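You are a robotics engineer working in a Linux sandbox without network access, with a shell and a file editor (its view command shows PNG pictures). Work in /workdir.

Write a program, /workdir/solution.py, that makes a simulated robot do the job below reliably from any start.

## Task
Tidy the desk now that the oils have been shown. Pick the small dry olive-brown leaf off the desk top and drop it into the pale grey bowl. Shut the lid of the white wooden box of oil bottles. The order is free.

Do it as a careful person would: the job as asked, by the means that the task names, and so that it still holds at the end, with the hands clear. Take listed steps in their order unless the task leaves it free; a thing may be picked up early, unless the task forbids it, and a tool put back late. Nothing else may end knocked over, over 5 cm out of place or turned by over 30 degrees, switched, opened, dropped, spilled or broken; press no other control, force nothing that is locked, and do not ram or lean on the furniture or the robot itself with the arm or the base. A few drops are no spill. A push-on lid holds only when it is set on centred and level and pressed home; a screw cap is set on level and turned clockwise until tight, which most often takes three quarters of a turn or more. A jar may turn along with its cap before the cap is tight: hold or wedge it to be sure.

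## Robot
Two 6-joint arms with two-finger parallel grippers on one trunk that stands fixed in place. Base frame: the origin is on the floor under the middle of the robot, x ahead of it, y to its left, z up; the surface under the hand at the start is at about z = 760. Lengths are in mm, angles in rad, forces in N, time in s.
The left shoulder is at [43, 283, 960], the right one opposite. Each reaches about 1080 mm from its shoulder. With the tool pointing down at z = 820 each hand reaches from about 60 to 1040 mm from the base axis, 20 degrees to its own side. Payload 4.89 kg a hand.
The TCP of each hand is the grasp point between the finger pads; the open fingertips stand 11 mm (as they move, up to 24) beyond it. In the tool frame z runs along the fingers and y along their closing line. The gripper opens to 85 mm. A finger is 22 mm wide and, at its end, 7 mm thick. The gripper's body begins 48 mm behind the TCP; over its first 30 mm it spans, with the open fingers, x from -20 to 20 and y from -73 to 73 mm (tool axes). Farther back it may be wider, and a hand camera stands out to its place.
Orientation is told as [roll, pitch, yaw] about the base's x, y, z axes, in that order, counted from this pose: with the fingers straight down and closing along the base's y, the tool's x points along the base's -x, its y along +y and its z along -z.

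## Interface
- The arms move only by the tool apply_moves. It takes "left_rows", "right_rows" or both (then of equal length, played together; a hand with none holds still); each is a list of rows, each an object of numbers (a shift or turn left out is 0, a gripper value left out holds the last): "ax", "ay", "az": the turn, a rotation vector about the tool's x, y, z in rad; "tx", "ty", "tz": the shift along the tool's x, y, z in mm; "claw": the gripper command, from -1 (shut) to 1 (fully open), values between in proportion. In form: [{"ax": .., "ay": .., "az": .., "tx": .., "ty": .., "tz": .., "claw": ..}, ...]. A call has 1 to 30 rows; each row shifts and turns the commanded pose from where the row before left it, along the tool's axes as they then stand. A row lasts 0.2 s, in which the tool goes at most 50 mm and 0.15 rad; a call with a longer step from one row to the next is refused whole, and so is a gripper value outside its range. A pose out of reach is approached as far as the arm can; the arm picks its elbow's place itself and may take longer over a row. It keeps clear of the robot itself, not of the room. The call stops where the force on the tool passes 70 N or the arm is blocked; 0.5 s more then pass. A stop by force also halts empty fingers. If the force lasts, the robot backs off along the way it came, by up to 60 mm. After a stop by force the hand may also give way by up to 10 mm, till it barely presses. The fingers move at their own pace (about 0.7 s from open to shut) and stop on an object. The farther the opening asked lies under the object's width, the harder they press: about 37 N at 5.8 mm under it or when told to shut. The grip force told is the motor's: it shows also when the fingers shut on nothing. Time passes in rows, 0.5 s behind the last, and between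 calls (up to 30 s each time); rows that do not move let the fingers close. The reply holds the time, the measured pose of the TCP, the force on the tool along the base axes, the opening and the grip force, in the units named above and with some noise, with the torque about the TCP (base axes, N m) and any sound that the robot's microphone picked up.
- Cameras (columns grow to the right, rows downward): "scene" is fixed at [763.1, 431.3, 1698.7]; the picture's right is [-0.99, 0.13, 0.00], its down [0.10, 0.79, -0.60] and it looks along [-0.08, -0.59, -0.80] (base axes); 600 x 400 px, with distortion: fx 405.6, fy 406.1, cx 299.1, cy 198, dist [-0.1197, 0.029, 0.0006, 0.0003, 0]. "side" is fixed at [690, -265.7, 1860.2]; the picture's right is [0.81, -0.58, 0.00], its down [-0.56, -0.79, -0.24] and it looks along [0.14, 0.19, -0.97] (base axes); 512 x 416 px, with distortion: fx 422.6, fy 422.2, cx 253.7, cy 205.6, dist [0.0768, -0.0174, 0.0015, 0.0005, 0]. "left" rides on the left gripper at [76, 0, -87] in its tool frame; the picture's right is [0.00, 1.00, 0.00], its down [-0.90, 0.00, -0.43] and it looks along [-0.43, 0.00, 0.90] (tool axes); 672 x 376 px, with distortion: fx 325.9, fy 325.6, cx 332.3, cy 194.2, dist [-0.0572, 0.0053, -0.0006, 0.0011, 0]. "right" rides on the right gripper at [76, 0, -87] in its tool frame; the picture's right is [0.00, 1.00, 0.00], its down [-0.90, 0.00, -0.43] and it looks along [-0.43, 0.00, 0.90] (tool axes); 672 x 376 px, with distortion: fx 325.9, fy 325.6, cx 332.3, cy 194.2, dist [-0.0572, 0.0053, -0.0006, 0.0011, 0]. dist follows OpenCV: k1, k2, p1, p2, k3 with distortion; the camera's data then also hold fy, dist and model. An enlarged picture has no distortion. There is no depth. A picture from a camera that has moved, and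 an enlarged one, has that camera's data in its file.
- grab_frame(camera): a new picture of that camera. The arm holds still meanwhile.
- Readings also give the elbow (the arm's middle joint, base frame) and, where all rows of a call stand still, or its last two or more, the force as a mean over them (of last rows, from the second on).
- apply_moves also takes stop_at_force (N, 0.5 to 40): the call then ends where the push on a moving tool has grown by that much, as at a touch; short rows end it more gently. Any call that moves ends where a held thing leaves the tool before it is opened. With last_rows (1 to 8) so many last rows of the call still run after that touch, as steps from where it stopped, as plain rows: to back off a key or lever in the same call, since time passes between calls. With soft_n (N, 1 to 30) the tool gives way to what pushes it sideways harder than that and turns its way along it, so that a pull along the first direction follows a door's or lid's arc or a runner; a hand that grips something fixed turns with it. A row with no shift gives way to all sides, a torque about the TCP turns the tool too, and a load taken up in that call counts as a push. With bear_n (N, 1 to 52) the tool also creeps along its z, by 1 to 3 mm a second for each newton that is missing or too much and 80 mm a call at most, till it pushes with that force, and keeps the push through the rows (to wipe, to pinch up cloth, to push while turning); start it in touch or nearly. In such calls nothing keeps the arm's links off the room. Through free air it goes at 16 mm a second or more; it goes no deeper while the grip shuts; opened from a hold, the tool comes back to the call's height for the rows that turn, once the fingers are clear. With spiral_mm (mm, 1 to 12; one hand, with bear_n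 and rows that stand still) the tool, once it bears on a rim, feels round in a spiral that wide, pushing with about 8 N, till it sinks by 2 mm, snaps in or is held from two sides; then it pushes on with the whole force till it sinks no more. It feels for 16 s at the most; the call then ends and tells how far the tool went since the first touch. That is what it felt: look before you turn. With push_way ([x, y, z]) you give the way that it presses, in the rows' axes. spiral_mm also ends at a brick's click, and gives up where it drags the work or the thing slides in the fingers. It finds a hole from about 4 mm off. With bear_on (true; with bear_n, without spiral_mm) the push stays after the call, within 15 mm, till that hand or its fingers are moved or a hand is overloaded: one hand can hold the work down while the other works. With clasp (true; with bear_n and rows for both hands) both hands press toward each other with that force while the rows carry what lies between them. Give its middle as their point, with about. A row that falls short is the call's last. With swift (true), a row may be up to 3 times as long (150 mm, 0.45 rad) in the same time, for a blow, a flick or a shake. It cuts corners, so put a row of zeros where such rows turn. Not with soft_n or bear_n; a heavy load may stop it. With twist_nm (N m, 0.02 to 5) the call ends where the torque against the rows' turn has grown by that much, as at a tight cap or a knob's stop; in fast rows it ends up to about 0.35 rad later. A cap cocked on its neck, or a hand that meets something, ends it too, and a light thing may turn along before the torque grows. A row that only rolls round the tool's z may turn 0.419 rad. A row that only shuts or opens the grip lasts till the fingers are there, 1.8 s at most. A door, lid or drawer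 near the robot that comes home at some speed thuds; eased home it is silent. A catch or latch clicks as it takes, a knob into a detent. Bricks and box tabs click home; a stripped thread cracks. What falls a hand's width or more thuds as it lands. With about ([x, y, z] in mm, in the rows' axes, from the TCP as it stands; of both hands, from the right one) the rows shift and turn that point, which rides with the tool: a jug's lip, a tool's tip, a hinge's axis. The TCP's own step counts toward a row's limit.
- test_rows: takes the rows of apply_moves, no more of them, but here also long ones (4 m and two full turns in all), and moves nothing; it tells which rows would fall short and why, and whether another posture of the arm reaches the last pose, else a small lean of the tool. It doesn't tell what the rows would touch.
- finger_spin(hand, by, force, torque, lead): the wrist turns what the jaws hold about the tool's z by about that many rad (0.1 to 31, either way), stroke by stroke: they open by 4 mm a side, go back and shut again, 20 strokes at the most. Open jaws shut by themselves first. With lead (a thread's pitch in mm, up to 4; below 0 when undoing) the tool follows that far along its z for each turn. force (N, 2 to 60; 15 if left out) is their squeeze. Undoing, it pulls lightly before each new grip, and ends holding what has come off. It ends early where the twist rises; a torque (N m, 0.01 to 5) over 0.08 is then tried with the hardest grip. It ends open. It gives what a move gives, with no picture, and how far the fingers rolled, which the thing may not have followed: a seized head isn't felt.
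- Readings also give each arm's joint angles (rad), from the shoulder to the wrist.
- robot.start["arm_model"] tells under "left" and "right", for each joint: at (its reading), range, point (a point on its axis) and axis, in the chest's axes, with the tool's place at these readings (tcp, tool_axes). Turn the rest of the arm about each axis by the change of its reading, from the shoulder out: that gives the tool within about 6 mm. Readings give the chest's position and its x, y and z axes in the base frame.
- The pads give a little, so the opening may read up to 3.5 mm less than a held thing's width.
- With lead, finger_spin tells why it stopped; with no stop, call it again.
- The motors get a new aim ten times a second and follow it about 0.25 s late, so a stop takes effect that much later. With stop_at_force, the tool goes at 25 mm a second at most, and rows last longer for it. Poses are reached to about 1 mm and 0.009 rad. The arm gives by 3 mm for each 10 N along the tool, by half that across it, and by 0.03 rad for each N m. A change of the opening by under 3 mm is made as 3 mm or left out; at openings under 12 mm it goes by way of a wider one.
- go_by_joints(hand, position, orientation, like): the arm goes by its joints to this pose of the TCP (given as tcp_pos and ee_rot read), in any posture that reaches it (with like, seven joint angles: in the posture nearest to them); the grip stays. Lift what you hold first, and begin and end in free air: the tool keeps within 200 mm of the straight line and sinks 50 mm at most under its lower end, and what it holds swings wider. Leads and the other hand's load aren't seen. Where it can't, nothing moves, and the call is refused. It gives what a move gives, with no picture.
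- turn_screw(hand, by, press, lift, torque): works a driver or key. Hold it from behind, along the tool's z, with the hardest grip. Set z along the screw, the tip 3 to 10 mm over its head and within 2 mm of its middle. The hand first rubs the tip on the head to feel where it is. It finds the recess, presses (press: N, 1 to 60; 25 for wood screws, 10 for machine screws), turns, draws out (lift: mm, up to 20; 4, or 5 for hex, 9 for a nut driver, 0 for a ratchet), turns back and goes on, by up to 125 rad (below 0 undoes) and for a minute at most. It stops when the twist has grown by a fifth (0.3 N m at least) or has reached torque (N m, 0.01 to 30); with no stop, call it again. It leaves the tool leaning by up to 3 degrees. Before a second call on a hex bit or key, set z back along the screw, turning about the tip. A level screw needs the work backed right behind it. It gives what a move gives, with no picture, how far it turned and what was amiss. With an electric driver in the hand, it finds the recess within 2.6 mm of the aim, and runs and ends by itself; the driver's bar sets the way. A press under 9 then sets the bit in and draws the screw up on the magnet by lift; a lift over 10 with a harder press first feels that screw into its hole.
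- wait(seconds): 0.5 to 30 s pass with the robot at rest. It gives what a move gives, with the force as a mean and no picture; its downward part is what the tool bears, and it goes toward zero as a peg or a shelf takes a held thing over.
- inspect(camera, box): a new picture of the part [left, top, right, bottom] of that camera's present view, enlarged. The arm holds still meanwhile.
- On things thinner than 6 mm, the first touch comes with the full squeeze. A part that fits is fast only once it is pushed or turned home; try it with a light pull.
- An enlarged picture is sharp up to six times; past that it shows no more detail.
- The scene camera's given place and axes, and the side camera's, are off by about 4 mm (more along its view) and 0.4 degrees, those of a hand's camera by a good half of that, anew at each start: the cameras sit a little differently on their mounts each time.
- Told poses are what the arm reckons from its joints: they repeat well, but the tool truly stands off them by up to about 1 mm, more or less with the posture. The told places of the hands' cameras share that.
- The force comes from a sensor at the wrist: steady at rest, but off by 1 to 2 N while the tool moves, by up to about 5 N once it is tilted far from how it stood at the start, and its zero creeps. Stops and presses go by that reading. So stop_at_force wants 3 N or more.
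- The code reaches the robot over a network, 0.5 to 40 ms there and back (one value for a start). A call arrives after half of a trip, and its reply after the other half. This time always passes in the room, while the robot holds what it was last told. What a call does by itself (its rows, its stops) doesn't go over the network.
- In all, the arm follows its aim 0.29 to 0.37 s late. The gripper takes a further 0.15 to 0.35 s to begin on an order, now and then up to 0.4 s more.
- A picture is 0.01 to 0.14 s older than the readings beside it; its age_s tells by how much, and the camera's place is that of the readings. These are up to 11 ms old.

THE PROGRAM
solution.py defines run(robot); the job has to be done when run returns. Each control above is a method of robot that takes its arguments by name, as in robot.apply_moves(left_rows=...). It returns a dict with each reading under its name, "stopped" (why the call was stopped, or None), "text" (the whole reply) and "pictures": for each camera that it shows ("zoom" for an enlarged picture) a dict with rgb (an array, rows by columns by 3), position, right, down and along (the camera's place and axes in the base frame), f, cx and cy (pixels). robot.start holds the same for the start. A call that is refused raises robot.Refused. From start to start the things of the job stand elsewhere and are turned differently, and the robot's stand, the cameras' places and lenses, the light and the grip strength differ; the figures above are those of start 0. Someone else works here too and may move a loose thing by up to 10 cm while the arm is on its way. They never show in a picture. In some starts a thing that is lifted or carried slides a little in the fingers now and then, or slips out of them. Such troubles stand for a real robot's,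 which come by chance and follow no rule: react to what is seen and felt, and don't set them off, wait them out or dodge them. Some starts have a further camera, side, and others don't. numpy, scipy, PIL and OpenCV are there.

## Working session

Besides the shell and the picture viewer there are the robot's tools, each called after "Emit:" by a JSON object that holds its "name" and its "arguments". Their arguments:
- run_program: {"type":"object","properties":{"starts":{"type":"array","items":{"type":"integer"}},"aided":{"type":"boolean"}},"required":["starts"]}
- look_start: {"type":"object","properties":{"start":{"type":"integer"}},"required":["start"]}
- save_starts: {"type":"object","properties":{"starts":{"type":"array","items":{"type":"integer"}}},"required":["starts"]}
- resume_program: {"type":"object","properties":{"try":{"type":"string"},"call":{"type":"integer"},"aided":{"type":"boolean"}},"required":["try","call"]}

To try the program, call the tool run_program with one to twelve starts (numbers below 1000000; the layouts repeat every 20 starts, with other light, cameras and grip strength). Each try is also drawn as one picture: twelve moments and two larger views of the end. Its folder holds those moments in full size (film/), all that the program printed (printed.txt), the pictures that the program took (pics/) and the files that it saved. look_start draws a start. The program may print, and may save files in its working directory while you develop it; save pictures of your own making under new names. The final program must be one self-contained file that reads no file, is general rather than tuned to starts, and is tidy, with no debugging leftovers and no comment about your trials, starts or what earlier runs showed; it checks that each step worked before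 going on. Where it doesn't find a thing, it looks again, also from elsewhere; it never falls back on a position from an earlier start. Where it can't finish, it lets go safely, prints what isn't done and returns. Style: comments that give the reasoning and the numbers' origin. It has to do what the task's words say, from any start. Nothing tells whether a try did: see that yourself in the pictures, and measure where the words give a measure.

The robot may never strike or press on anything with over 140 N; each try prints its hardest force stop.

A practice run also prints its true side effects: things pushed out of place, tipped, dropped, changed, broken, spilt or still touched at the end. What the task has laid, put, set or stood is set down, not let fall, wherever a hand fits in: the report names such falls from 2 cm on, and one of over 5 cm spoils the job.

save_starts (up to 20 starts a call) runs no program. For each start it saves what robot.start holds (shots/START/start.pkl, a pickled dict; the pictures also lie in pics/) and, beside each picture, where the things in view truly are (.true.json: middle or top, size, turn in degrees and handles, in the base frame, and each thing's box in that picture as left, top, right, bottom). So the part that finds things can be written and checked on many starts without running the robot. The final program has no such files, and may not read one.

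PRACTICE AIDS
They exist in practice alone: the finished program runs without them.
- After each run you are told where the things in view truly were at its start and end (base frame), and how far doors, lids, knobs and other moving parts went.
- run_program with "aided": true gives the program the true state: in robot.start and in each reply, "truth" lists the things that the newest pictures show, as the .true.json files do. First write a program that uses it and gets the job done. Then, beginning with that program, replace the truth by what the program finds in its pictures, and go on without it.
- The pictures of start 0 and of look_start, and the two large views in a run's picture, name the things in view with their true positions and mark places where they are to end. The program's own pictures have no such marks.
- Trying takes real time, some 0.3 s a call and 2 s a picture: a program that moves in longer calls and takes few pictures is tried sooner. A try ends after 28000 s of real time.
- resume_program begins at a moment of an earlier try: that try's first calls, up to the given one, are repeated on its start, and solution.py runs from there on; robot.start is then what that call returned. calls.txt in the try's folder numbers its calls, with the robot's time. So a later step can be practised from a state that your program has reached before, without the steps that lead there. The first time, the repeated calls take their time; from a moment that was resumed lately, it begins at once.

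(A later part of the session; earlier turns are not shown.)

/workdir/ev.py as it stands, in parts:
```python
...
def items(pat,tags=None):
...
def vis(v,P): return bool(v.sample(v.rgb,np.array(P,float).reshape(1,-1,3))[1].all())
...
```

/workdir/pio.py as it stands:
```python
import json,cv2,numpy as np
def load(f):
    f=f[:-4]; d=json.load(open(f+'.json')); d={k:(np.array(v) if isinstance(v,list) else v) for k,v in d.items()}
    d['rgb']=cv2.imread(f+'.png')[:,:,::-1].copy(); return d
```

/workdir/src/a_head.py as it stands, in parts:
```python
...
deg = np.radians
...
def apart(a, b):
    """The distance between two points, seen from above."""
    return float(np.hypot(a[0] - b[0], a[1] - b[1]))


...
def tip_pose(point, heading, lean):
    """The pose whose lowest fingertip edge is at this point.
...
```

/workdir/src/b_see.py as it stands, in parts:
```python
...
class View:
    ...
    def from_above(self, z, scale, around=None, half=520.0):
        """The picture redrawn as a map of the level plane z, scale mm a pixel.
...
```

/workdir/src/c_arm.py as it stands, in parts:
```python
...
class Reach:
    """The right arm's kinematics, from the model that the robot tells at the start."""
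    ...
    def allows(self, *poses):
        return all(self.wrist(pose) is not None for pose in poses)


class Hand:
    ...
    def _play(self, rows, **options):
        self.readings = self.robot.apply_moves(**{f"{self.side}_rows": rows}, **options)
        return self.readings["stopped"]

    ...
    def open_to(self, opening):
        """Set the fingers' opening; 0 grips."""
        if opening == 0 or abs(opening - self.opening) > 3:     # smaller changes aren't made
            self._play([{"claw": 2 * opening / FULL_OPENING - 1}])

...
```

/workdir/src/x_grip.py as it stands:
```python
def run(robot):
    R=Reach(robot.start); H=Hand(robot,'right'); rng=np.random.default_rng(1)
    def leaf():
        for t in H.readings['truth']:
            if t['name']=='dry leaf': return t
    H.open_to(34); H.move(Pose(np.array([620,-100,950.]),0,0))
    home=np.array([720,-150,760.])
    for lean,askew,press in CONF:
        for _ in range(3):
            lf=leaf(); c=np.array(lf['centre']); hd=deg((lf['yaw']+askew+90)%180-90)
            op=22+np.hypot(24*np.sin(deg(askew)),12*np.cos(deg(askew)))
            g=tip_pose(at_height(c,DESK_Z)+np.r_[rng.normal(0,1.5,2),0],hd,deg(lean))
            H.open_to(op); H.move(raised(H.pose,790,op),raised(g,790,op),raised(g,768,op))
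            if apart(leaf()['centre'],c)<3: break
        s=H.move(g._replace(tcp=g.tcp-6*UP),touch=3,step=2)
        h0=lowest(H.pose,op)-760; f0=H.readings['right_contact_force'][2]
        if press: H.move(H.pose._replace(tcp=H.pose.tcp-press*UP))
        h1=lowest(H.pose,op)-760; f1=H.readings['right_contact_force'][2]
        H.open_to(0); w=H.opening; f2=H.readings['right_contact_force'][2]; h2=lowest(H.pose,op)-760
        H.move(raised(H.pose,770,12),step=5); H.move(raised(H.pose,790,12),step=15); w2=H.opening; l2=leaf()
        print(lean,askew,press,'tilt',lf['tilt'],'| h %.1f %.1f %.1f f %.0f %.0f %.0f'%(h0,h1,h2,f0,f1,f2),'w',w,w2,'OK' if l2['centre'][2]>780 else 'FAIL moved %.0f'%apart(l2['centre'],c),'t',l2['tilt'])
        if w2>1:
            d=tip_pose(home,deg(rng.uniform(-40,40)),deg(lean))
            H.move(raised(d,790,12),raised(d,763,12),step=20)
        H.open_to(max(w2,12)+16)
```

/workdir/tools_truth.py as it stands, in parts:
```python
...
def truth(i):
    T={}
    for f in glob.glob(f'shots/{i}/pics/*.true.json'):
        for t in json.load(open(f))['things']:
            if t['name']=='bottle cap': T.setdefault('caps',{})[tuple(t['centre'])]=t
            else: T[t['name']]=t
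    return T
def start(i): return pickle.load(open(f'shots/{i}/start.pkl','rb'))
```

Emit:
{"name": "run_program", "arguments": {"starts": [20,40], "aided": true}}

```text
start 20: the program ran to its end; ended at 279 s after 183 calls; force stops 0; side effects: none; picture: runs/012_start20/film.png
truly, at the start (base frame, mm): dry leaf middle [655.0, -12.0, 762.0], turned -26.0 degrees; slop bowl middle [978.0, -418.0, 794.0], turned 45.0 degrees; oil box lid middle [850.0, 140.0, 883.0], turned to 86.1 degrees (shut 0.0, open 108.0); taro plant middle [715.0, 272.0, 957.0], turned -45.0 degrees; shaker lid middle [609.0, 188.0, 830.0], turned -35.0 degrees; fish food shaker middle [609.0, 188.0, 797.0], turned -35.0 degrees; fish bowl middle [735.0, 268.0, 839.0], turned -45.0 degrees; bottle cap middle [799.0, 80.0, 816.0], turned 3.0 degrees; bottle cap middle [809.0, 111.0, 816.0], turned 0.0 degrees; bottle cap middle [788.0, 49.0, 816.0], turned 15.0 degrees
truly, at the end (base frame, mm): dry leaf middle [725.0, -148.0, 762.0], turned 103.0 degrees; slop bowl middle [978.0, -418.0, 794.0], turned 45.0 degrees; oil box lid middle [850.0, 140.0, 883.0], turned to 86.1 degrees (shut 0.0, open 108.0); left desk drawer middle [652.0, -67.0, 666.0], slid to 0.0 (shut 0.0, open 330.0); oil bottle middle [820.0, 35.0, 793.0], turned 10.0 degrees; bottle cap middle [788.0, 49.0, 816.0], turned 15.0 degrees; bottle cap middle [820.0, 35.0, 816.0], turned 10.0 degrees; oil bottle middle [851.0, 24.0, 793.0], turned -17.0 degrees; bottle cap middle [851.0, 24.0, 816.0], turned -17.0 degrees; bottle cap middle [799.0, 80.0, 816.0], turned 3.0 degrees; oil bottle middle [828.0, 71.0, 793.0], turned -39.0 degrees; oil box middle [829.0, 71.0, 791.0], turned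 -17.0 degrees; bottle cap middle [828.0, 71.0, 816.0], turned -39.0 degrees; oil bottle middle [862.0, 61.0, 793.0], turned -4.0 degrees; taro plant middle [715.0, 272.0, 957.0], turned -45.0 degrees; bottle cap middle [862.0, 61.0, 816.0], turned -4.0 degrees
truly, parts that move: oil box lid turns from 0 (shut) to 108 (open) degrees: 86.1 at the start, 86.1 to 86.1 on the way, 86.1 at the end; left desk drawer slides from 0 (shut) to 330 (open) mm: 0 at the start, 0 to 0 on the way, 0 at the end
0 0 0 tilt 0 | h -0.8 -0.8 0.4 f 1 1 3 w 12.0 12.0 OK t 0
0 0 2 tilt 0 | h -0.6 -0.6 0.3 f 1 4 6 w 12.0 12.0 OK t 0
0 30 0 tilt 0 | h -0.9 -0.9 0.2 f 1 1 3 w 12.0 12.0 OK t 0
0 30 2 tilt 0 | h -1.0 -1.0 0.1 f 1 5 7 w 12.0 12.0 OK t 0
0 60 0 tilt 0 | h -1.9 -1.9 -0.0 f 1 1 4 w 26.9 26.9 OK t 0
0 60 2 tilt 0 | h -2.0 -2.1 -0.1 f 1 5 9 w 26.9 26.9 OK t 0
0 90 0 tilt 0 | h -2.1 -2.1 0.2 f 1 1 4 w 23.9 23.9 OK t 0
0 90 2 tilt 0 | h -2.3 -2.3 -0.1 f 2 4 10 w 23.9 23.9 OK t 0
5 15 0 tilt 0 | h -0.9 -0.9 0.5 f 1 1 3 w 12.0 12.0 OK t 2
5 15 2 tilt 0 | h -1.1 -1.1 0.1 f 1 4 8 w 12.0 12.0 OK t 0
-5 15 0 tilt 0 | h -0.9 -0.9 0.4 f 1 1 2 w 12.0 12.0 OK t 3
-5 15 2 tilt 0 | h -0.9 -0.9 2.4 f 1 5 12 w 0.0 0.0 FAIL moved 1 t 0
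10 0 0 tilt 0 | h -0.9 -0.9 0.3 f 1 1 3 w 12.0 12.0 OK t 0
10 0 2 tilt 0 | h -0.8 -0.9 0.5 f 1 4 7 w 12.0 12.0 OK t 0
-15 60 0 tilt 0 | h -1.8 -1.8 0.1 f 1 1 5 w 0.0 0.0 FAIL moved 27 t 0
-15 60 2 tilt 0 | h -1.7 -1.8 0.1 f 1 5 8 w 26.9 26.9 OK t 0
20 0 0 tilt 0 | h -1.0 -1.0 0.3 f 0 0 2 w 12.0 12.0 OK t 1
20 0 2 tilt 0 | h -0.7 -0.8 0.3 f 1 4 7 w 12.0 12.0 OK t 0
35 15 0 tilt 0 | h -0.8 -0.8 0.2 f 1 1 3 w 12.4 12.4 OK t 1
35 15 2 tilt 0 | h -0.8 -0.9 0.3 f 1 4 6 w 12.0 12.0 OK t 2
35 75 0 tilt 0 | h -2.0 -2.0 -0.2 f 0 0 3 w 0.0 0.0 FAIL moved 18 t 0
35 75 2 tilt 0 | h -1.9 -2.0 0.1 f 1 5 9 w 23.9 23.9 OK t 1

start 40: the program ran to its end; ended at 279 s after 180 calls; force stops 0; side effects: none; picture: runs/012_start40/film.png
truly, at the start (base frame, mm): dry leaf middle [655.0, -12.0, 762.0], turned -26.0 degrees; slop bowl middle [978.0, -418.0, 794.0], turned 45.0 degrees; oil box lid middle [850.0, 140.0, 883.0], turned to 86.1 degrees (shut 0.0, open 108.0); taro plant middle [715.0, 272.0, 957.0], turned -45.0 degrees; shaker lid middle [610.0, 187.0, 830.0], turned -35.0 degrees; fish bowl middle [735.0, 267.0, 839.0], turned -45.0 degrees; fish food shaker middle [610.0, 187.0, 797.0], turned -35.0 degrees; table lamp middle [923.0, 348.0, 1065.0], turned -45.0 degrees; framed flower print middle [541.0, 677.0, 1097.0], turned -67.0 degrees; table easel middle [562.0, 686.0, 1065.0], turned -67.0 degrees; bottle cap middle [809.0, 111.0, 816.0], turned 0.0 degrees; bottle cap middle [799.0, 79.0, 816.0], turned 3.0 degrees; bottle cap middle [841.0, 106.0, 816.0], turned 19.0 degrees; bottle cap middle [788.0, 49.0, 816.0], turned 15.0 degrees; oil bottle middle [799.0, 79.0, 793.0], turned 3.0 degrees; bottle cap middle [828.0, 71.0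, 816.0], turned -39.0 degrees
truly, at the end (base frame, mm): dry leaf middle [723.0, -150.0, 762.0], turned 77.0 degrees; slop bowl middle [978.0, -418.0, 794.0], turned 45.0 degrees; oil box lid middle [850.0, 140.0, 883.0], turned to 86.1 degrees (shut 0.0, open 108.0); taro plant middle [715.0, 272.0, 957.0], turned -45.0 degrees; oil bottle middle [788.0, 49.0, 793.0], turned 15.0 degrees; oil bottle middle [820.0, 35.0, 793.0], turned 10.0 degrees; bottle cap middle [788.0, 49.0, 816.0], turned 15.0 degrees; bottle cap middle [820.0, 35.0, 816.0], turned 10.0 degrees; oil bottle middle [851.0, 24.0, 793.0], turned -17.0 degrees; bottle cap middle [851.0, 24.0, 816.0], turned -17.0 degrees; oil bottle middle [799.0, 79.0, 793.0], turned 3.0 degrees; bottle cap middle [799.0, 79.0, 816.0], turned 3.0 degrees; oil bottle middle [828.0, 71.0, 793.0], turned -39.0 degrees; oil box middle [829.0, 71.0, 791.0], turned -17.0 degrees; bottle cap middle [828.0, 71.0, 816.0], turned -39.0 degrees; oil bottle middle [862.0, 61.0, 793.0], turned -4.0 degrees
truly, parts that move: oil box lid turns from 0 (shut) to 108 (open) degrees: 86.1 at the start, 86.1 to 86.1 on the way, 86.1 at the end; left desk drawer slides from 0 (shut) to 330 (open) mm: 0 at the start, 0 to 0 on the way, 0 at the end
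0 0 0 tilt 0 | h -1.0 -1.0 -0.1 f 1 1 3 w 12.0 12.0 OK t 0
0 0 2 tilt 0 | h -1.2 -1.2 0.2 f 1 5 8 w 12.0 12.0 OK t 0
0 30 0 tilt 0 | h -1.6 -1.6 0.1 f 1 1 4 w 12.0 12.0 OK t 1
0 30 2 tilt 0 | h -1.6 -1.7 -0.2 f 1 5 8 w 12.0 12.0 OK t 1
0 60 0 tilt 0 | h -2.4 -2.4 -0.5 f 1 1 5 w 26.8 26.8 OK t 0
0 60 2 tilt 0 | h -2.4 -2.5 -0.4 f 1 4 9 w 26.8 26.8 OK t 0
0 90 0 tilt 0 | h -2.4 -2.4 -0.3 f 2 2 5 w 24.0 24.0 OK t 0
0 90 2 tilt 0 | h -2.7 -2.7 -0.5 f 1 4 10 w 24.0 24.0 OK t 0
5 15 0 tilt 0 | h -1.4 -1.4 2.4 f 1 1 9 w 0.0 0.0 FAIL moved 9 t 0
5 15 2 tilt 0 | h -1.2 -1.3 3.1 f 1 5 16 w 3.6 0.0 FAIL moved 1 t 0
-5 15 0 tilt 0 | h -1.3 -1.3 2.5 f 1 1 2 w 0.0 0.0 FAIL moved 8 t 0
-5 15 2 tilt 0 | h -1.2 -1.3 2.2 f 2 5 11 w 0.0 0.0 FAIL moved 2 t 0
10 0 0 tilt 0 | h -1.1 -1.1 0.0 f 2 2 3 w 12.0 12.0 OK t 0
10 0 2 tilt 0 | h -1.1 -1.1 0.0 f 2 5 8 w 12.0 12.0 OK t 0
-15 60 0 tilt 0 | h -2.3 -2.3 -0.4 f 1 1 5 w 0.0 0.0 FAIL moved 28 t 0
-15 60 2 tilt 0 | h -2.2 -2.3 -0.3 f 1 5 9 w 26.8 26.8 OK t 0
20 0 0 tilt 0 | h -1.2 -1.2 -0.1 f 1 1 2 w 12.0 12.0 OK t 0
20 0 2 tilt 0 | h -0.9 -1.1 -0.1 f 2 5 7 w 12.0 12.0 OK t 0
35 15 0 tilt 0 | h -1.2 -1.2 2.3 f 2 2 9 w 0.0 0.0 FAIL moved 5 t 0
35 15 2 tilt 0 | h -1.1 -1.1 -0.2 f 2 6 8 w 12.0 12.0 OK t 1
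35 75 0 tilt 0 | h -2.1 -2.1 -0.2 f 2 2 5 w 24.0 24.0 OK t 0
35 75 2 tilt 0 | h -2.3 -2.3 -0.4 f 2 5 9 w 25.2 24.0 OK t 3
```

```bash
cd /workdir && python3 - <<'E'
s=open('src/x_grip.py').read()
s=s.replace("for lean,askew,press in CONF:","for lean,askew,slow in CONF:\n        press=1.5")
s=s.replace("H.open_to(0); w=H.opening;","H._play([{'claw':2*o/85-1} for o in list(np.arange(op-slow,7,-slow))+[0]] if slow else [{'claw':-1}]); w=H.opening;")
s=s.replace("print(lean,askew,press,'tilt',lf['tilt'],'| h %.1f %.1f %.1f f %.0f %.0f %.0f'%(h0,h1,h2,f0,f1,f2),","print(lean,askew,slow,'h %.1f'%h2,")
s=s.replace(",'t',l2['tilt'])",",end=' | ' if not slow else '\\n')")
open('src/x_grip.py','w').write(s)
E
cat src/a_head.py src/c_arm.py src/x_grip.py > solution.py; cat >> solution.py <<'E'
CONF=[(l,a,p) for l,a in((5,15),(-5,15),(5,-15),(5,5),(10,15),(10,-10),(15,30),(-15,15),(20,10),(20,-20),(35,15),(35,-10),(-30,10),(20,80),(35,75),(0,45),(2,15)) for p in(0,3.2)]
E
python3 - <<'E'
from ev import *
R=Reach(start(0))
for z in(0,25,60,85,105):
    for hd in(0,60,-60,120,-120):
        r=next(r for r in range(1000,700,-2) if R.allows(tip_pose(np.array([43+r,-283,760.+z]),deg(hd),0)))
        print(r,end=' ')
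    print('z',z)
for i in range(20):
    T=truth(i); print(round(apart(T['dry leaf']['centre'],R.points[0])),round(apart(T['dry leaf']['centre'],T['slop bowl']['centre'])),end=' | ')
E
```

```text
918 918 918 918 918 z 0
916 916 916 916 916 z 25
912 910 912 910 912 z 60
906 906 906 906 906 z 85
902 902 902 902 902 z 105
721 519 | 950 179 | 698 153 | 816 144 | 717 153 | 812 215 | 587 133 | 786 193 | 831 189 | 750 143 | 722 144 | 776 182 | 722 226 | 819 213 | 936 212 | 917 272 | 777 189 | 908 344 | 667 180 | 635 195 | 
```

Emit:
{"name": "run_program", "arguments": {"starts": [20,40], "aided": true}}

```text
start 20: the program crashed; ended at 92 s after 61 calls; force stops 0; side effects: none; picture: runs/013_start20/film.png
truly, at the start (base frame, mm): dry leaf middle [655.0, -12.0, 762.0], turned -26.0 degrees; slop bowl middle [978.0, -418.0, 794.0], turned 45.0 degrees; oil box lid middle [850.0, 140.0, 883.0], turned to 86.1 degrees (shut 0.0, open 108.0); taro plant middle [715.0, 272.0, 957.0], turned -45.0 degrees; shaker lid middle [609.0, 188.0, 830.0], turned -35.0 degrees; fish food shaker middle [609.0, 188.0, 797.0], turned -35.0 degrees; fish bowl middle [735.0, 268.0, 839.0], turned -45.0 degrees; bottle cap middle [799.0, 80.0, 816.0], turned 3.0 degrees; bottle cap middle [809.0, 111.0, 816.0], turned 0.0 degrees; bottle cap middle [788.0, 49.0, 816.0], turned 15.0 degrees
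truly, at the end (base frame, mm): 
truly, parts that move: oil box lid turns from 0 (shut) to 108 (open) degrees: 86.1 at the start, 86.1 to 86.1 on the way, 86.1 at the end; left desk drawer slides from 0 (shut) to 330 (open) mm: 0 at the start, 0 to 0 on the way, 0 at the end
5 15 0 h 2.5 w 0.0 0.0 FAIL moved 4 | 5 15 3.2 h 0.7 w 12.0 0.0 FAIL moved 5
-5 15 0 h 2.5 w 0.0 0.0 FAIL moved 0 | -5 15 3.2 h 0.7 w 12.0 12.0 OK
5 -15 0 h 0.1 w 12.0 12.0 OK | 5 -15 3.2 h 0.3 w 12.0 12.0 OK
5 5 0 h 0.5 w 12.0 12.0 OK | Traceback (most recent call last):
  File "<frozen runpy>", line 203, in _run_module_as_main
  File "<frozen runpy>", line 88, in _run_code
  File "solution.py", line 306, in run
    lf=leaf(); c=np.array(lf['centre']); hd=deg((lf['yaw']+askew+90)%180-90)
                          ~~^^^^^^^^^^
TypeError: 'NoneType' object is not subscriptable

start 40: the program ran to its end; ended at 572 s after 304 calls; force stops 0; side effects: none; picture: runs/013_start40/film.png
truly, at the start (base frame, mm): dry leaf middle [655.0, -12.0, 762.0], turned -26.0 degrees; slop bowl middle [978.0, -418.0, 794.0], turned 45.0 degrees; oil box lid middle [850.0, 140.0, 883.0], turned to 86.1 degrees (shut 0.0, open 108.0); taro plant middle [715.0, 272.0, 957.0], turned -45.0 degrees; shaker lid middle [610.0, 187.0, 830.0], turned -35.0 degrees; fish bowl middle [735.0, 267.0, 839.0], turned -45.0 degrees; fish food shaker middle [610.0, 187.0, 797.0], turned -35.0 degrees; table lamp middle [923.0, 348.0, 1065.0], turned -45.0 degrees; framed flower print middle [541.0, 677.0, 1097.0], turned -67.0 degrees; table easel middle [562.0, 686.0, 1065.0], turned -67.0 degrees; bottle cap middle [809.0, 111.0, 816.0], turned 0.0 degrees; bottle cap middle [799.0,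 79.0, 816.0], turned 3.0 degrees; bottle cap middle [841.0, 106.0, 816.0], turned 19.0 degrees; bottle cap middle [788.0, 49.0, 816.0], turned 15.0 degrees; oil bottle middle [799.0, 79.0, 793.0], turned 3.0 degrees; bottle cap middle [828.0, 71.0, 816.0], turned -39.0 degrees
truly, at the end (base frame, mm): dry leaf middle [721.0, -150.0, 766.0], turned -168.0 degrees; slop bowl middle [978.0, -418.0, 794.0], turned 45.0 degrees; oil box lid middle [850.0, 140.0, 883.0], turned to 86.1 degrees (shut 0.0, open 108.0); taro plant middle [715.0, 272.0, 957.0], turned -45.0 degrees; oil bottle middle [820.0, 35.0, 793.0], turned 10.0 degrees; oil bottle middle [788.0, 49.0, 793.0], turned 15.0 degrees; bottle cap middle [820.0, 35.0, 816.0], turned 10.0 degrees; bottle cap middle [788.0, 49.0, 816.0], turned 15.0 degrees; oil bottle middle [851.0, 24.0, 793.0], turned -17.0 degrees; bottle cap middle [851.0, 24.0, 816.0], turned -17.0 degrees; oil bottle middle [799.0, 79.0, 793.0], turned 3.0 degrees; bottle cap middle [799.0, 79.0, 816.0], turned 3.0 degrees; oil bottle middle [828.0, 71.0, 793.0], turned -39.0 degrees; oil box middle [829.0, 71.0, 791.0], turned -17.0 degrees; bottle cap middle [828.0, 71.0, 816.0], turned -39.0 degrees; oil bottle middle [862.0, 61.0, 793.0], turned -4.0 degrees
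truly, parts that move: oil box lid turns from 0 (shut) to 108 (open) degrees: 86.1 at the start, 86.1 to 86.1 on the way, 86.1 at the end; left desk drawer slides from 0 (shut) to 330 (open) mm: 0 at the start, 0 to 0 on the way, 0 at the end
5 15 0 h -0.1 w 12.0 12.0 OK | 5 15 3.2 h 0.1 w 12.0 12.0 OK
-5 15 0 h 2.3 w 0.0 0.0 FAIL moved 4 | -5 15 3.2 h -0.1 w 12.4 12.4 OK
5 -15 0 h -0.1 w 12.4 12.4 OK | 5 -15 3.2 h 0.4 w 12.0 0.0 FAIL moved 3
5 5 0 h 0.5 w 12.0 12.0 OK | 5 5 3.2 h -0.1 w 3.2 3.2 OK
10 15 0 h -0.4 w 3.2 3.2 OK | 10 15 3.2 h -0.3 w 3.2 3.2 OK
10 -10 0 h -0.2 w 3.2 3.2 OK | 10 -10 3.2 h -0.3 w 3.2 3.2 OK
15 30 0 h -0.4 w 3.2 3.2 OK | 15 30 3.2 h -0.0 w 3.2 3.2 OK
-15 15 0 h -0.3 w 3.2 3.2 OK | -15 15 3.2 h -0.1 w 3.2 3.2 OK
20 10 0 h -0.4 w 3.2 3.2 OK | 20 10 3.2 h -0.1 w 3.2 3.2 OK
20 -20 0 h -0.4 w 3.2 3.2 OK | 20 -20 3.2 h -0.1 w 3.2 3.2 OK
35 15 0 h -0.5 w 3.2 3.2 OK | 35 15 3.2 h -0.3 w 3.2 3.2 OK
35 -10 0 h -0.1 w 3.2 3.2 OK | 35 -10 3.2 h -0.2 w 3.2 3.2 OK
-30 10 0 h -0.2 w 3.2 3.2 OK | -30 10 3.2 h -0.1 w 3.2 3.2 OK
20 80 0 h -0.1 w 24.0 24.0 OK | 20 80 3.2 h -0.2 w 24.0 24.0 OK
35 75 0 h -0.5 w 24.0 24.0 OK | 35 75 3.2 h -0.2 w 24.0 24.0 OK
0 45 0 h -0.0 w 3.2 3.2 OK | 0 45 3.2 h -0.2 w 3.2 3.2 OK
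2 15 0 h -0.3 w 3.2 3.2 OK | 2 15 3.2 h -0.3 w 3.2 3.2 OK
```

View /workdir/runs/013_start20/film.png

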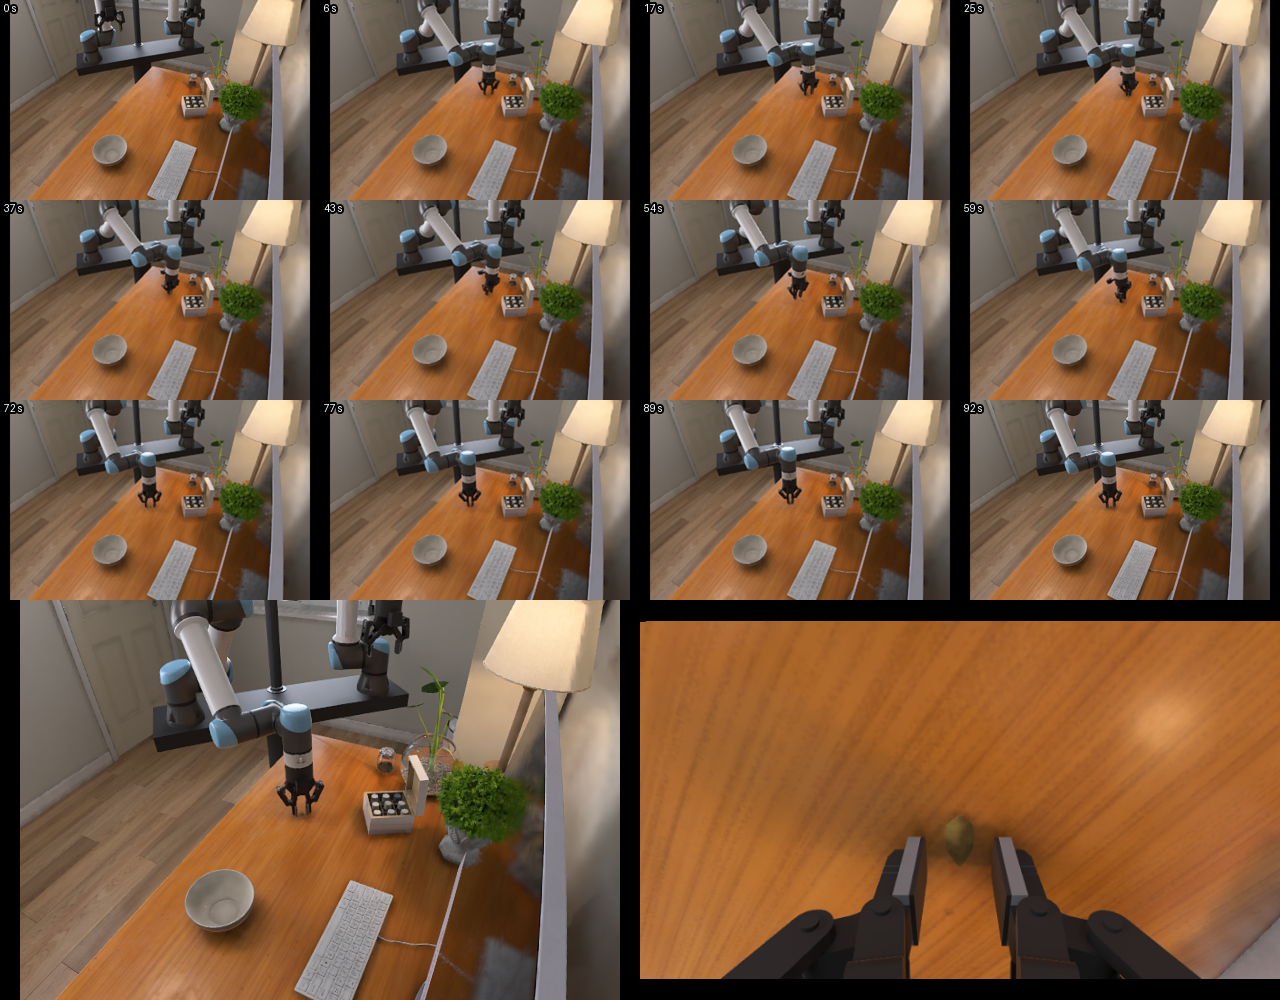

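```bash
cd /workdir && tail -12 runs/013_start20/calls.txt; ls runs/013_start20 runs/013_start20/pics
```

```text
50 77.9 s apply_moves
51 79.1 s apply_moves
52 80.3 s apply_moves
53 81.7 s apply_moves
54 83.1 s apply_moves
55 84.8 s apply_moves
56 85.7 s apply_moves
57 86.9 s apply_moves
58 87.9 s apply_moves
59 88.9 s apply_moves
60 90.1 s apply_moves
61 91.5 s apply_moves
runs/013_start20:
calls.txt
film
film.png
pics
printed.txt
solution.py

runs/013_start20/pics:
000_left.json
000_left.png
000_right.json
000_right.png
000_scene.json
000_scene.png
000_side.json
000_side.png
```

```bash
cd /workdir && cat > t7.py <<'E'
from ev import *
from PIL import Image
ims=[]
for run in('011_start27','011_start37'):
    n=0
    for k,(name,v,T) in enumerate(items(run)):
        d=T['dry leaf']
        if d['tilt']<45 or k>28: continue
        c=np.array(d['centre'])
        if not vis(v,c): continue
        rgb,seen,pl=v.from_above(763,0.5,c,50)
        im=cv2.resize(rgb*seen[...,None],(200,200)).astype(np.uint8); cv2.putText(im,name[-22:],(2,12),0,0.35,(0,255,255)); ims.append(im)
while len(ims)%8: ims.append(ims[0]*0)
Image.fromarray(np.vstack([np.hstack(ims[i:i+8]) for i in range(0,len(ims),8)])).save('v/m.png')
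E
python3 t7.py
```

```text
(no output)
```

View /workdir/v/m.png

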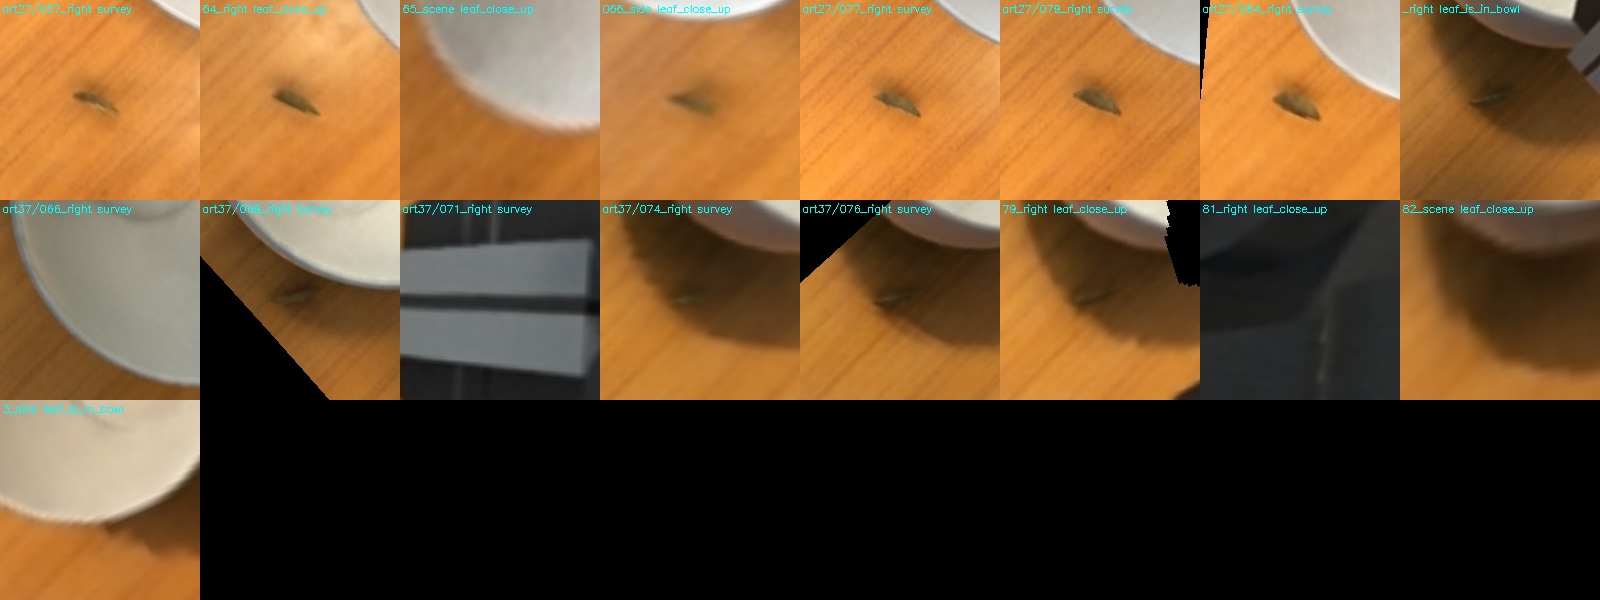

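```bash
cd /workdir && cat mk.sh && cat src/a_head.py
```

```text
#!/bin/sh
cd /workdir; cat src/a_head.py src/b_see.py src/c_arm.py src/d_main.py $1 > solution.py; python3 -c "import solution"
"""Shut the box of oil bottles, then put the dry leaf into the grey bowl.

The right hand does both jobs: the left would have to reach through the taro plant.
Things are found in the hand camera's pictures by fitting their known shapes, and are
looked at again just before each step, since someone may have moved them.
Lengths are in mm, angles in rad, forces in N, all in the base frame unless noted.
"""
import itertools
from collections import namedtuple
from functools import cached_property, lru_cache

import cv2
import numpy as np
from scipy import ndimage
from scipy.spatial.transform import Rotation

deg = np.radians
UP = np.array([0.0, 0.0, 1.0])

# Sizes of the things. Only their shapes are known beforehand, never their places.
DESK_Z = 760.0                                # the desk top, from the robot's description
LEAF_LENGTH, LEAF_WIDTH, LEAF_THICK = 24.0, 12.0, 3.0
BOWL_RADIUS, BOWL_FOOT, BOWL_HEIGHT = 75.0, 35.0, 68.0
BOWL_FLOOR = 10.0                             # its inner floor, above the desk
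BOX_WIDTH, BOX_DEPTH, BOX_HEIGHT = 112.0, 120.0, 62.0   # the width runs along the hinge
BOX_WALL, LID_THICK = 6.0, 24.0
RIM_Z = DESK_Z + BOWL_HEIGHT
HINGE_Z = DESK_Z + BOX_HEIGHT
SHUT_Z = HINGE_Z + LID_THICK

# The hand, in tool axes, from the robot's description.
TIP = 24.0                                    # nearly shut fingertips, beyond the TCP
FINGER_HALF = 11.0
FULL_OPENING = 85.0
CAMERA_AT = np.array([76.0, 0.0, -87.0])
CAMERA_SLANT = np.arcsin(0.43)                # its view leans this much toward the fingers

# heading: the way the hand faces (its camera trails behind); lean: how far the fingers
# point that way from straight down. The closing line stays level in every such pose.
Pose = namedtuple("Pose", "tcp heading lean")
Leaf = namedtuple("Leaf", "centre yaw score")  # yaw: the direction of its length
Box = namedtuple("Box", "centre yaw lid")     # yaw: along the hinge; lid: 0 when shut


class Setback(Exception):
    """An attempt at a step failed; the message tells why."""


# ---------------------------------------------------------------------------- geometry

def turn(rotation_vector):
    return Rotation.from_rotvec(rotation_vector).as_matrix()


def level(angle):
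    """The level unit vector of a compass direction."""
    return np.array([np.cos(angle), np.sin(angle), 0.0])


def at_height(point, z):
    return np.array([point[0], point[1], z], float)


def apart(a, b):
    """The distance between two points, seen from above."""
    return float(np.hypot(a[0] - b[0], a[1] - b[1]))


def wrap(angle):
    return (angle + np.pi) % (2 * np.pi) - np.pi


def corners(ranges):
    return np.array(list(itertools.product(*ranges)), float)


FINGERS_DOWN = np.diag([-1.0, 1.0, -1.0])


def tool_axes(heading, lean):
    """The tool's x, y and z as columns."""
    return turn([0, 0, heading]) @ turn([0, -lean, 0]) @ FINGERS_DOWN


def tip_pose(point, heading, lean):
    """The pose whose lowest fingertip edge is at this point.

    Upright, that is the middle of the tip's face; from about 12 degrees of lean on, the
    far side of the face has risen above a leaf, and only the near edge counts.
    """
    edge = FINGER_HALF * np.clip(lean / deg(12), -1, 1)
    tcp = point - tool_axes(heading, lean) @ [edge, 0, TIP]
    tcp[2] = point[2] + TIP * np.cos(lean) + FINGER_HALF * abs(np.sin(lean))
    return Pose(tcp, heading, lean)


def hand_blocks(opening):
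    """The hand as blocks (x, y and z ranges in tool axes), a little oversize.

    Pads, fingers and body are from the description, the rest from side-on pictures.
    """
    half = opening / 2
    one_side = [((-11, 11), (half - 1, half + 8), (-15, TIP)),             # pad
                ((-14, 14), (half, half + 15), (-30, 13)),                 # finger
                ((-18, 18), (0, half + 34), (-50, -22)),                   # links
                ((-20, 20), (0, max(66, half + 34)), (-95, -48))]          # knuckles
    other_side = [(x, (-y[1], -y[0]), z) for x, y, z in one_side]
    return one_side + other_side + [((-40, 40), (-40, 40), (-170, -90)),   # body
                                    ((62, 100), (-16, 16), (-120, -80)),   # camera
                                    ((-58, -36), (-22, 22), (-140, -88))]  # counterpart


@lru_cache
def hand_cloud(opening):
    """Points all over the hand, in tool axes, at most 12 mm apart."""
    return np.vstack([corners([np.linspace(low, high, int((high - low) / 12) + 2) for low, high in block])
                      for block in hand_blocks(opening)])


def hand_points(pose, opening):
    return pose.tcp + hand_cloud(round(opening)) @ tool_axes(pose.heading, pose.lean).T


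def lowest(pose, opening):
    return hand_points(pose, opening)[:, 2].min()


def raised(pose, floor, opening):
    """The same pose, lifted as far as needed to keep the whole hand above the floor."""
    return pose._replace(tcp=pose.tcp + UP * max(0.0, floor - lowest(pose, opening)))


def drawn_back(pose, height):
    """The pose from which the fingers go straight ahead, height mm down, to this one."""
    fingers = tool_axes(pose.heading, pose.lean)[:, 2]
    return pose._replace(tcp=pose.tcp + fingers * height / fingers[2])


def box_frames(box):
    """Origin (the hinge's middle) and axes of the body and of the lid, as columns.

    Both run along the hinge, toward the front edge and out through the top.
    """
    along, front = level(box.yaw), level(box.yaw - np.pi / 2)
    hinge = at_height(box.centre, HINGE_Z) - front * BOX_DEPTH / 2
    cos, sin = np.cos(box.lid), np.sin(box.lid)
    return (hinge, np.column_stack([along, front, UP]),
            np.column_stack([along, cos * front + sin * UP, cos * UP - sin * front]))


BODY_BOUNDS = np.array([[-BOX_WIDTH / 2, 0, -BOX_HEIGHT], [BOX_WIDTH / 2, BOX_DEPTH, 0]])
LID_BOUNDS = np.array([[-BOX_WIDTH / 2, 0, 0], [BOX_WIDTH / 2, BOX_DEPTH, LID_THICK]])


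def gap_to_box(points, box):
    hinge, body, lid = box_frames(box)
    gaps = []
    for axes, (low, high) in ((body, BODY_BOUNDS), (lid, LID_BOUNDS)):
        local = (points - hinge) @ axes
        gaps.append(np.linalg.norm(local - np.clip(local, low, high), axis=1))
    return np.minimum(*gaps)


def gap_to_bowl(points, bowl):
    """Distance to the bowl's shell, from inside or outside.

    The wall's profile is taken as the lower part of a parabola from foot to rim.
    """
    share = np.linspace(0, 1, 20)
    wall = np.column_stack([BOWL_FOOT + (BOWL_RADIUS - BOWL_FOOT) * share,
                            DESK_Z + BOWL_FLOOR + (BOWL_HEIGHT - BOWL_FLOOR) * share ** 2])
    floor = np.column_stack([BOWL_FOOT * share, np.full(20, DESK_Z + BOWL_FLOOR)])
    section = np.column_stack([np.linalg.norm(points[:, :2] - bowl[:2], axis=1), points[:, 2]])
    return np.linalg.norm(section[:, None] - np.vstack([wall, floor]), axis=2).min(axis=1)
```

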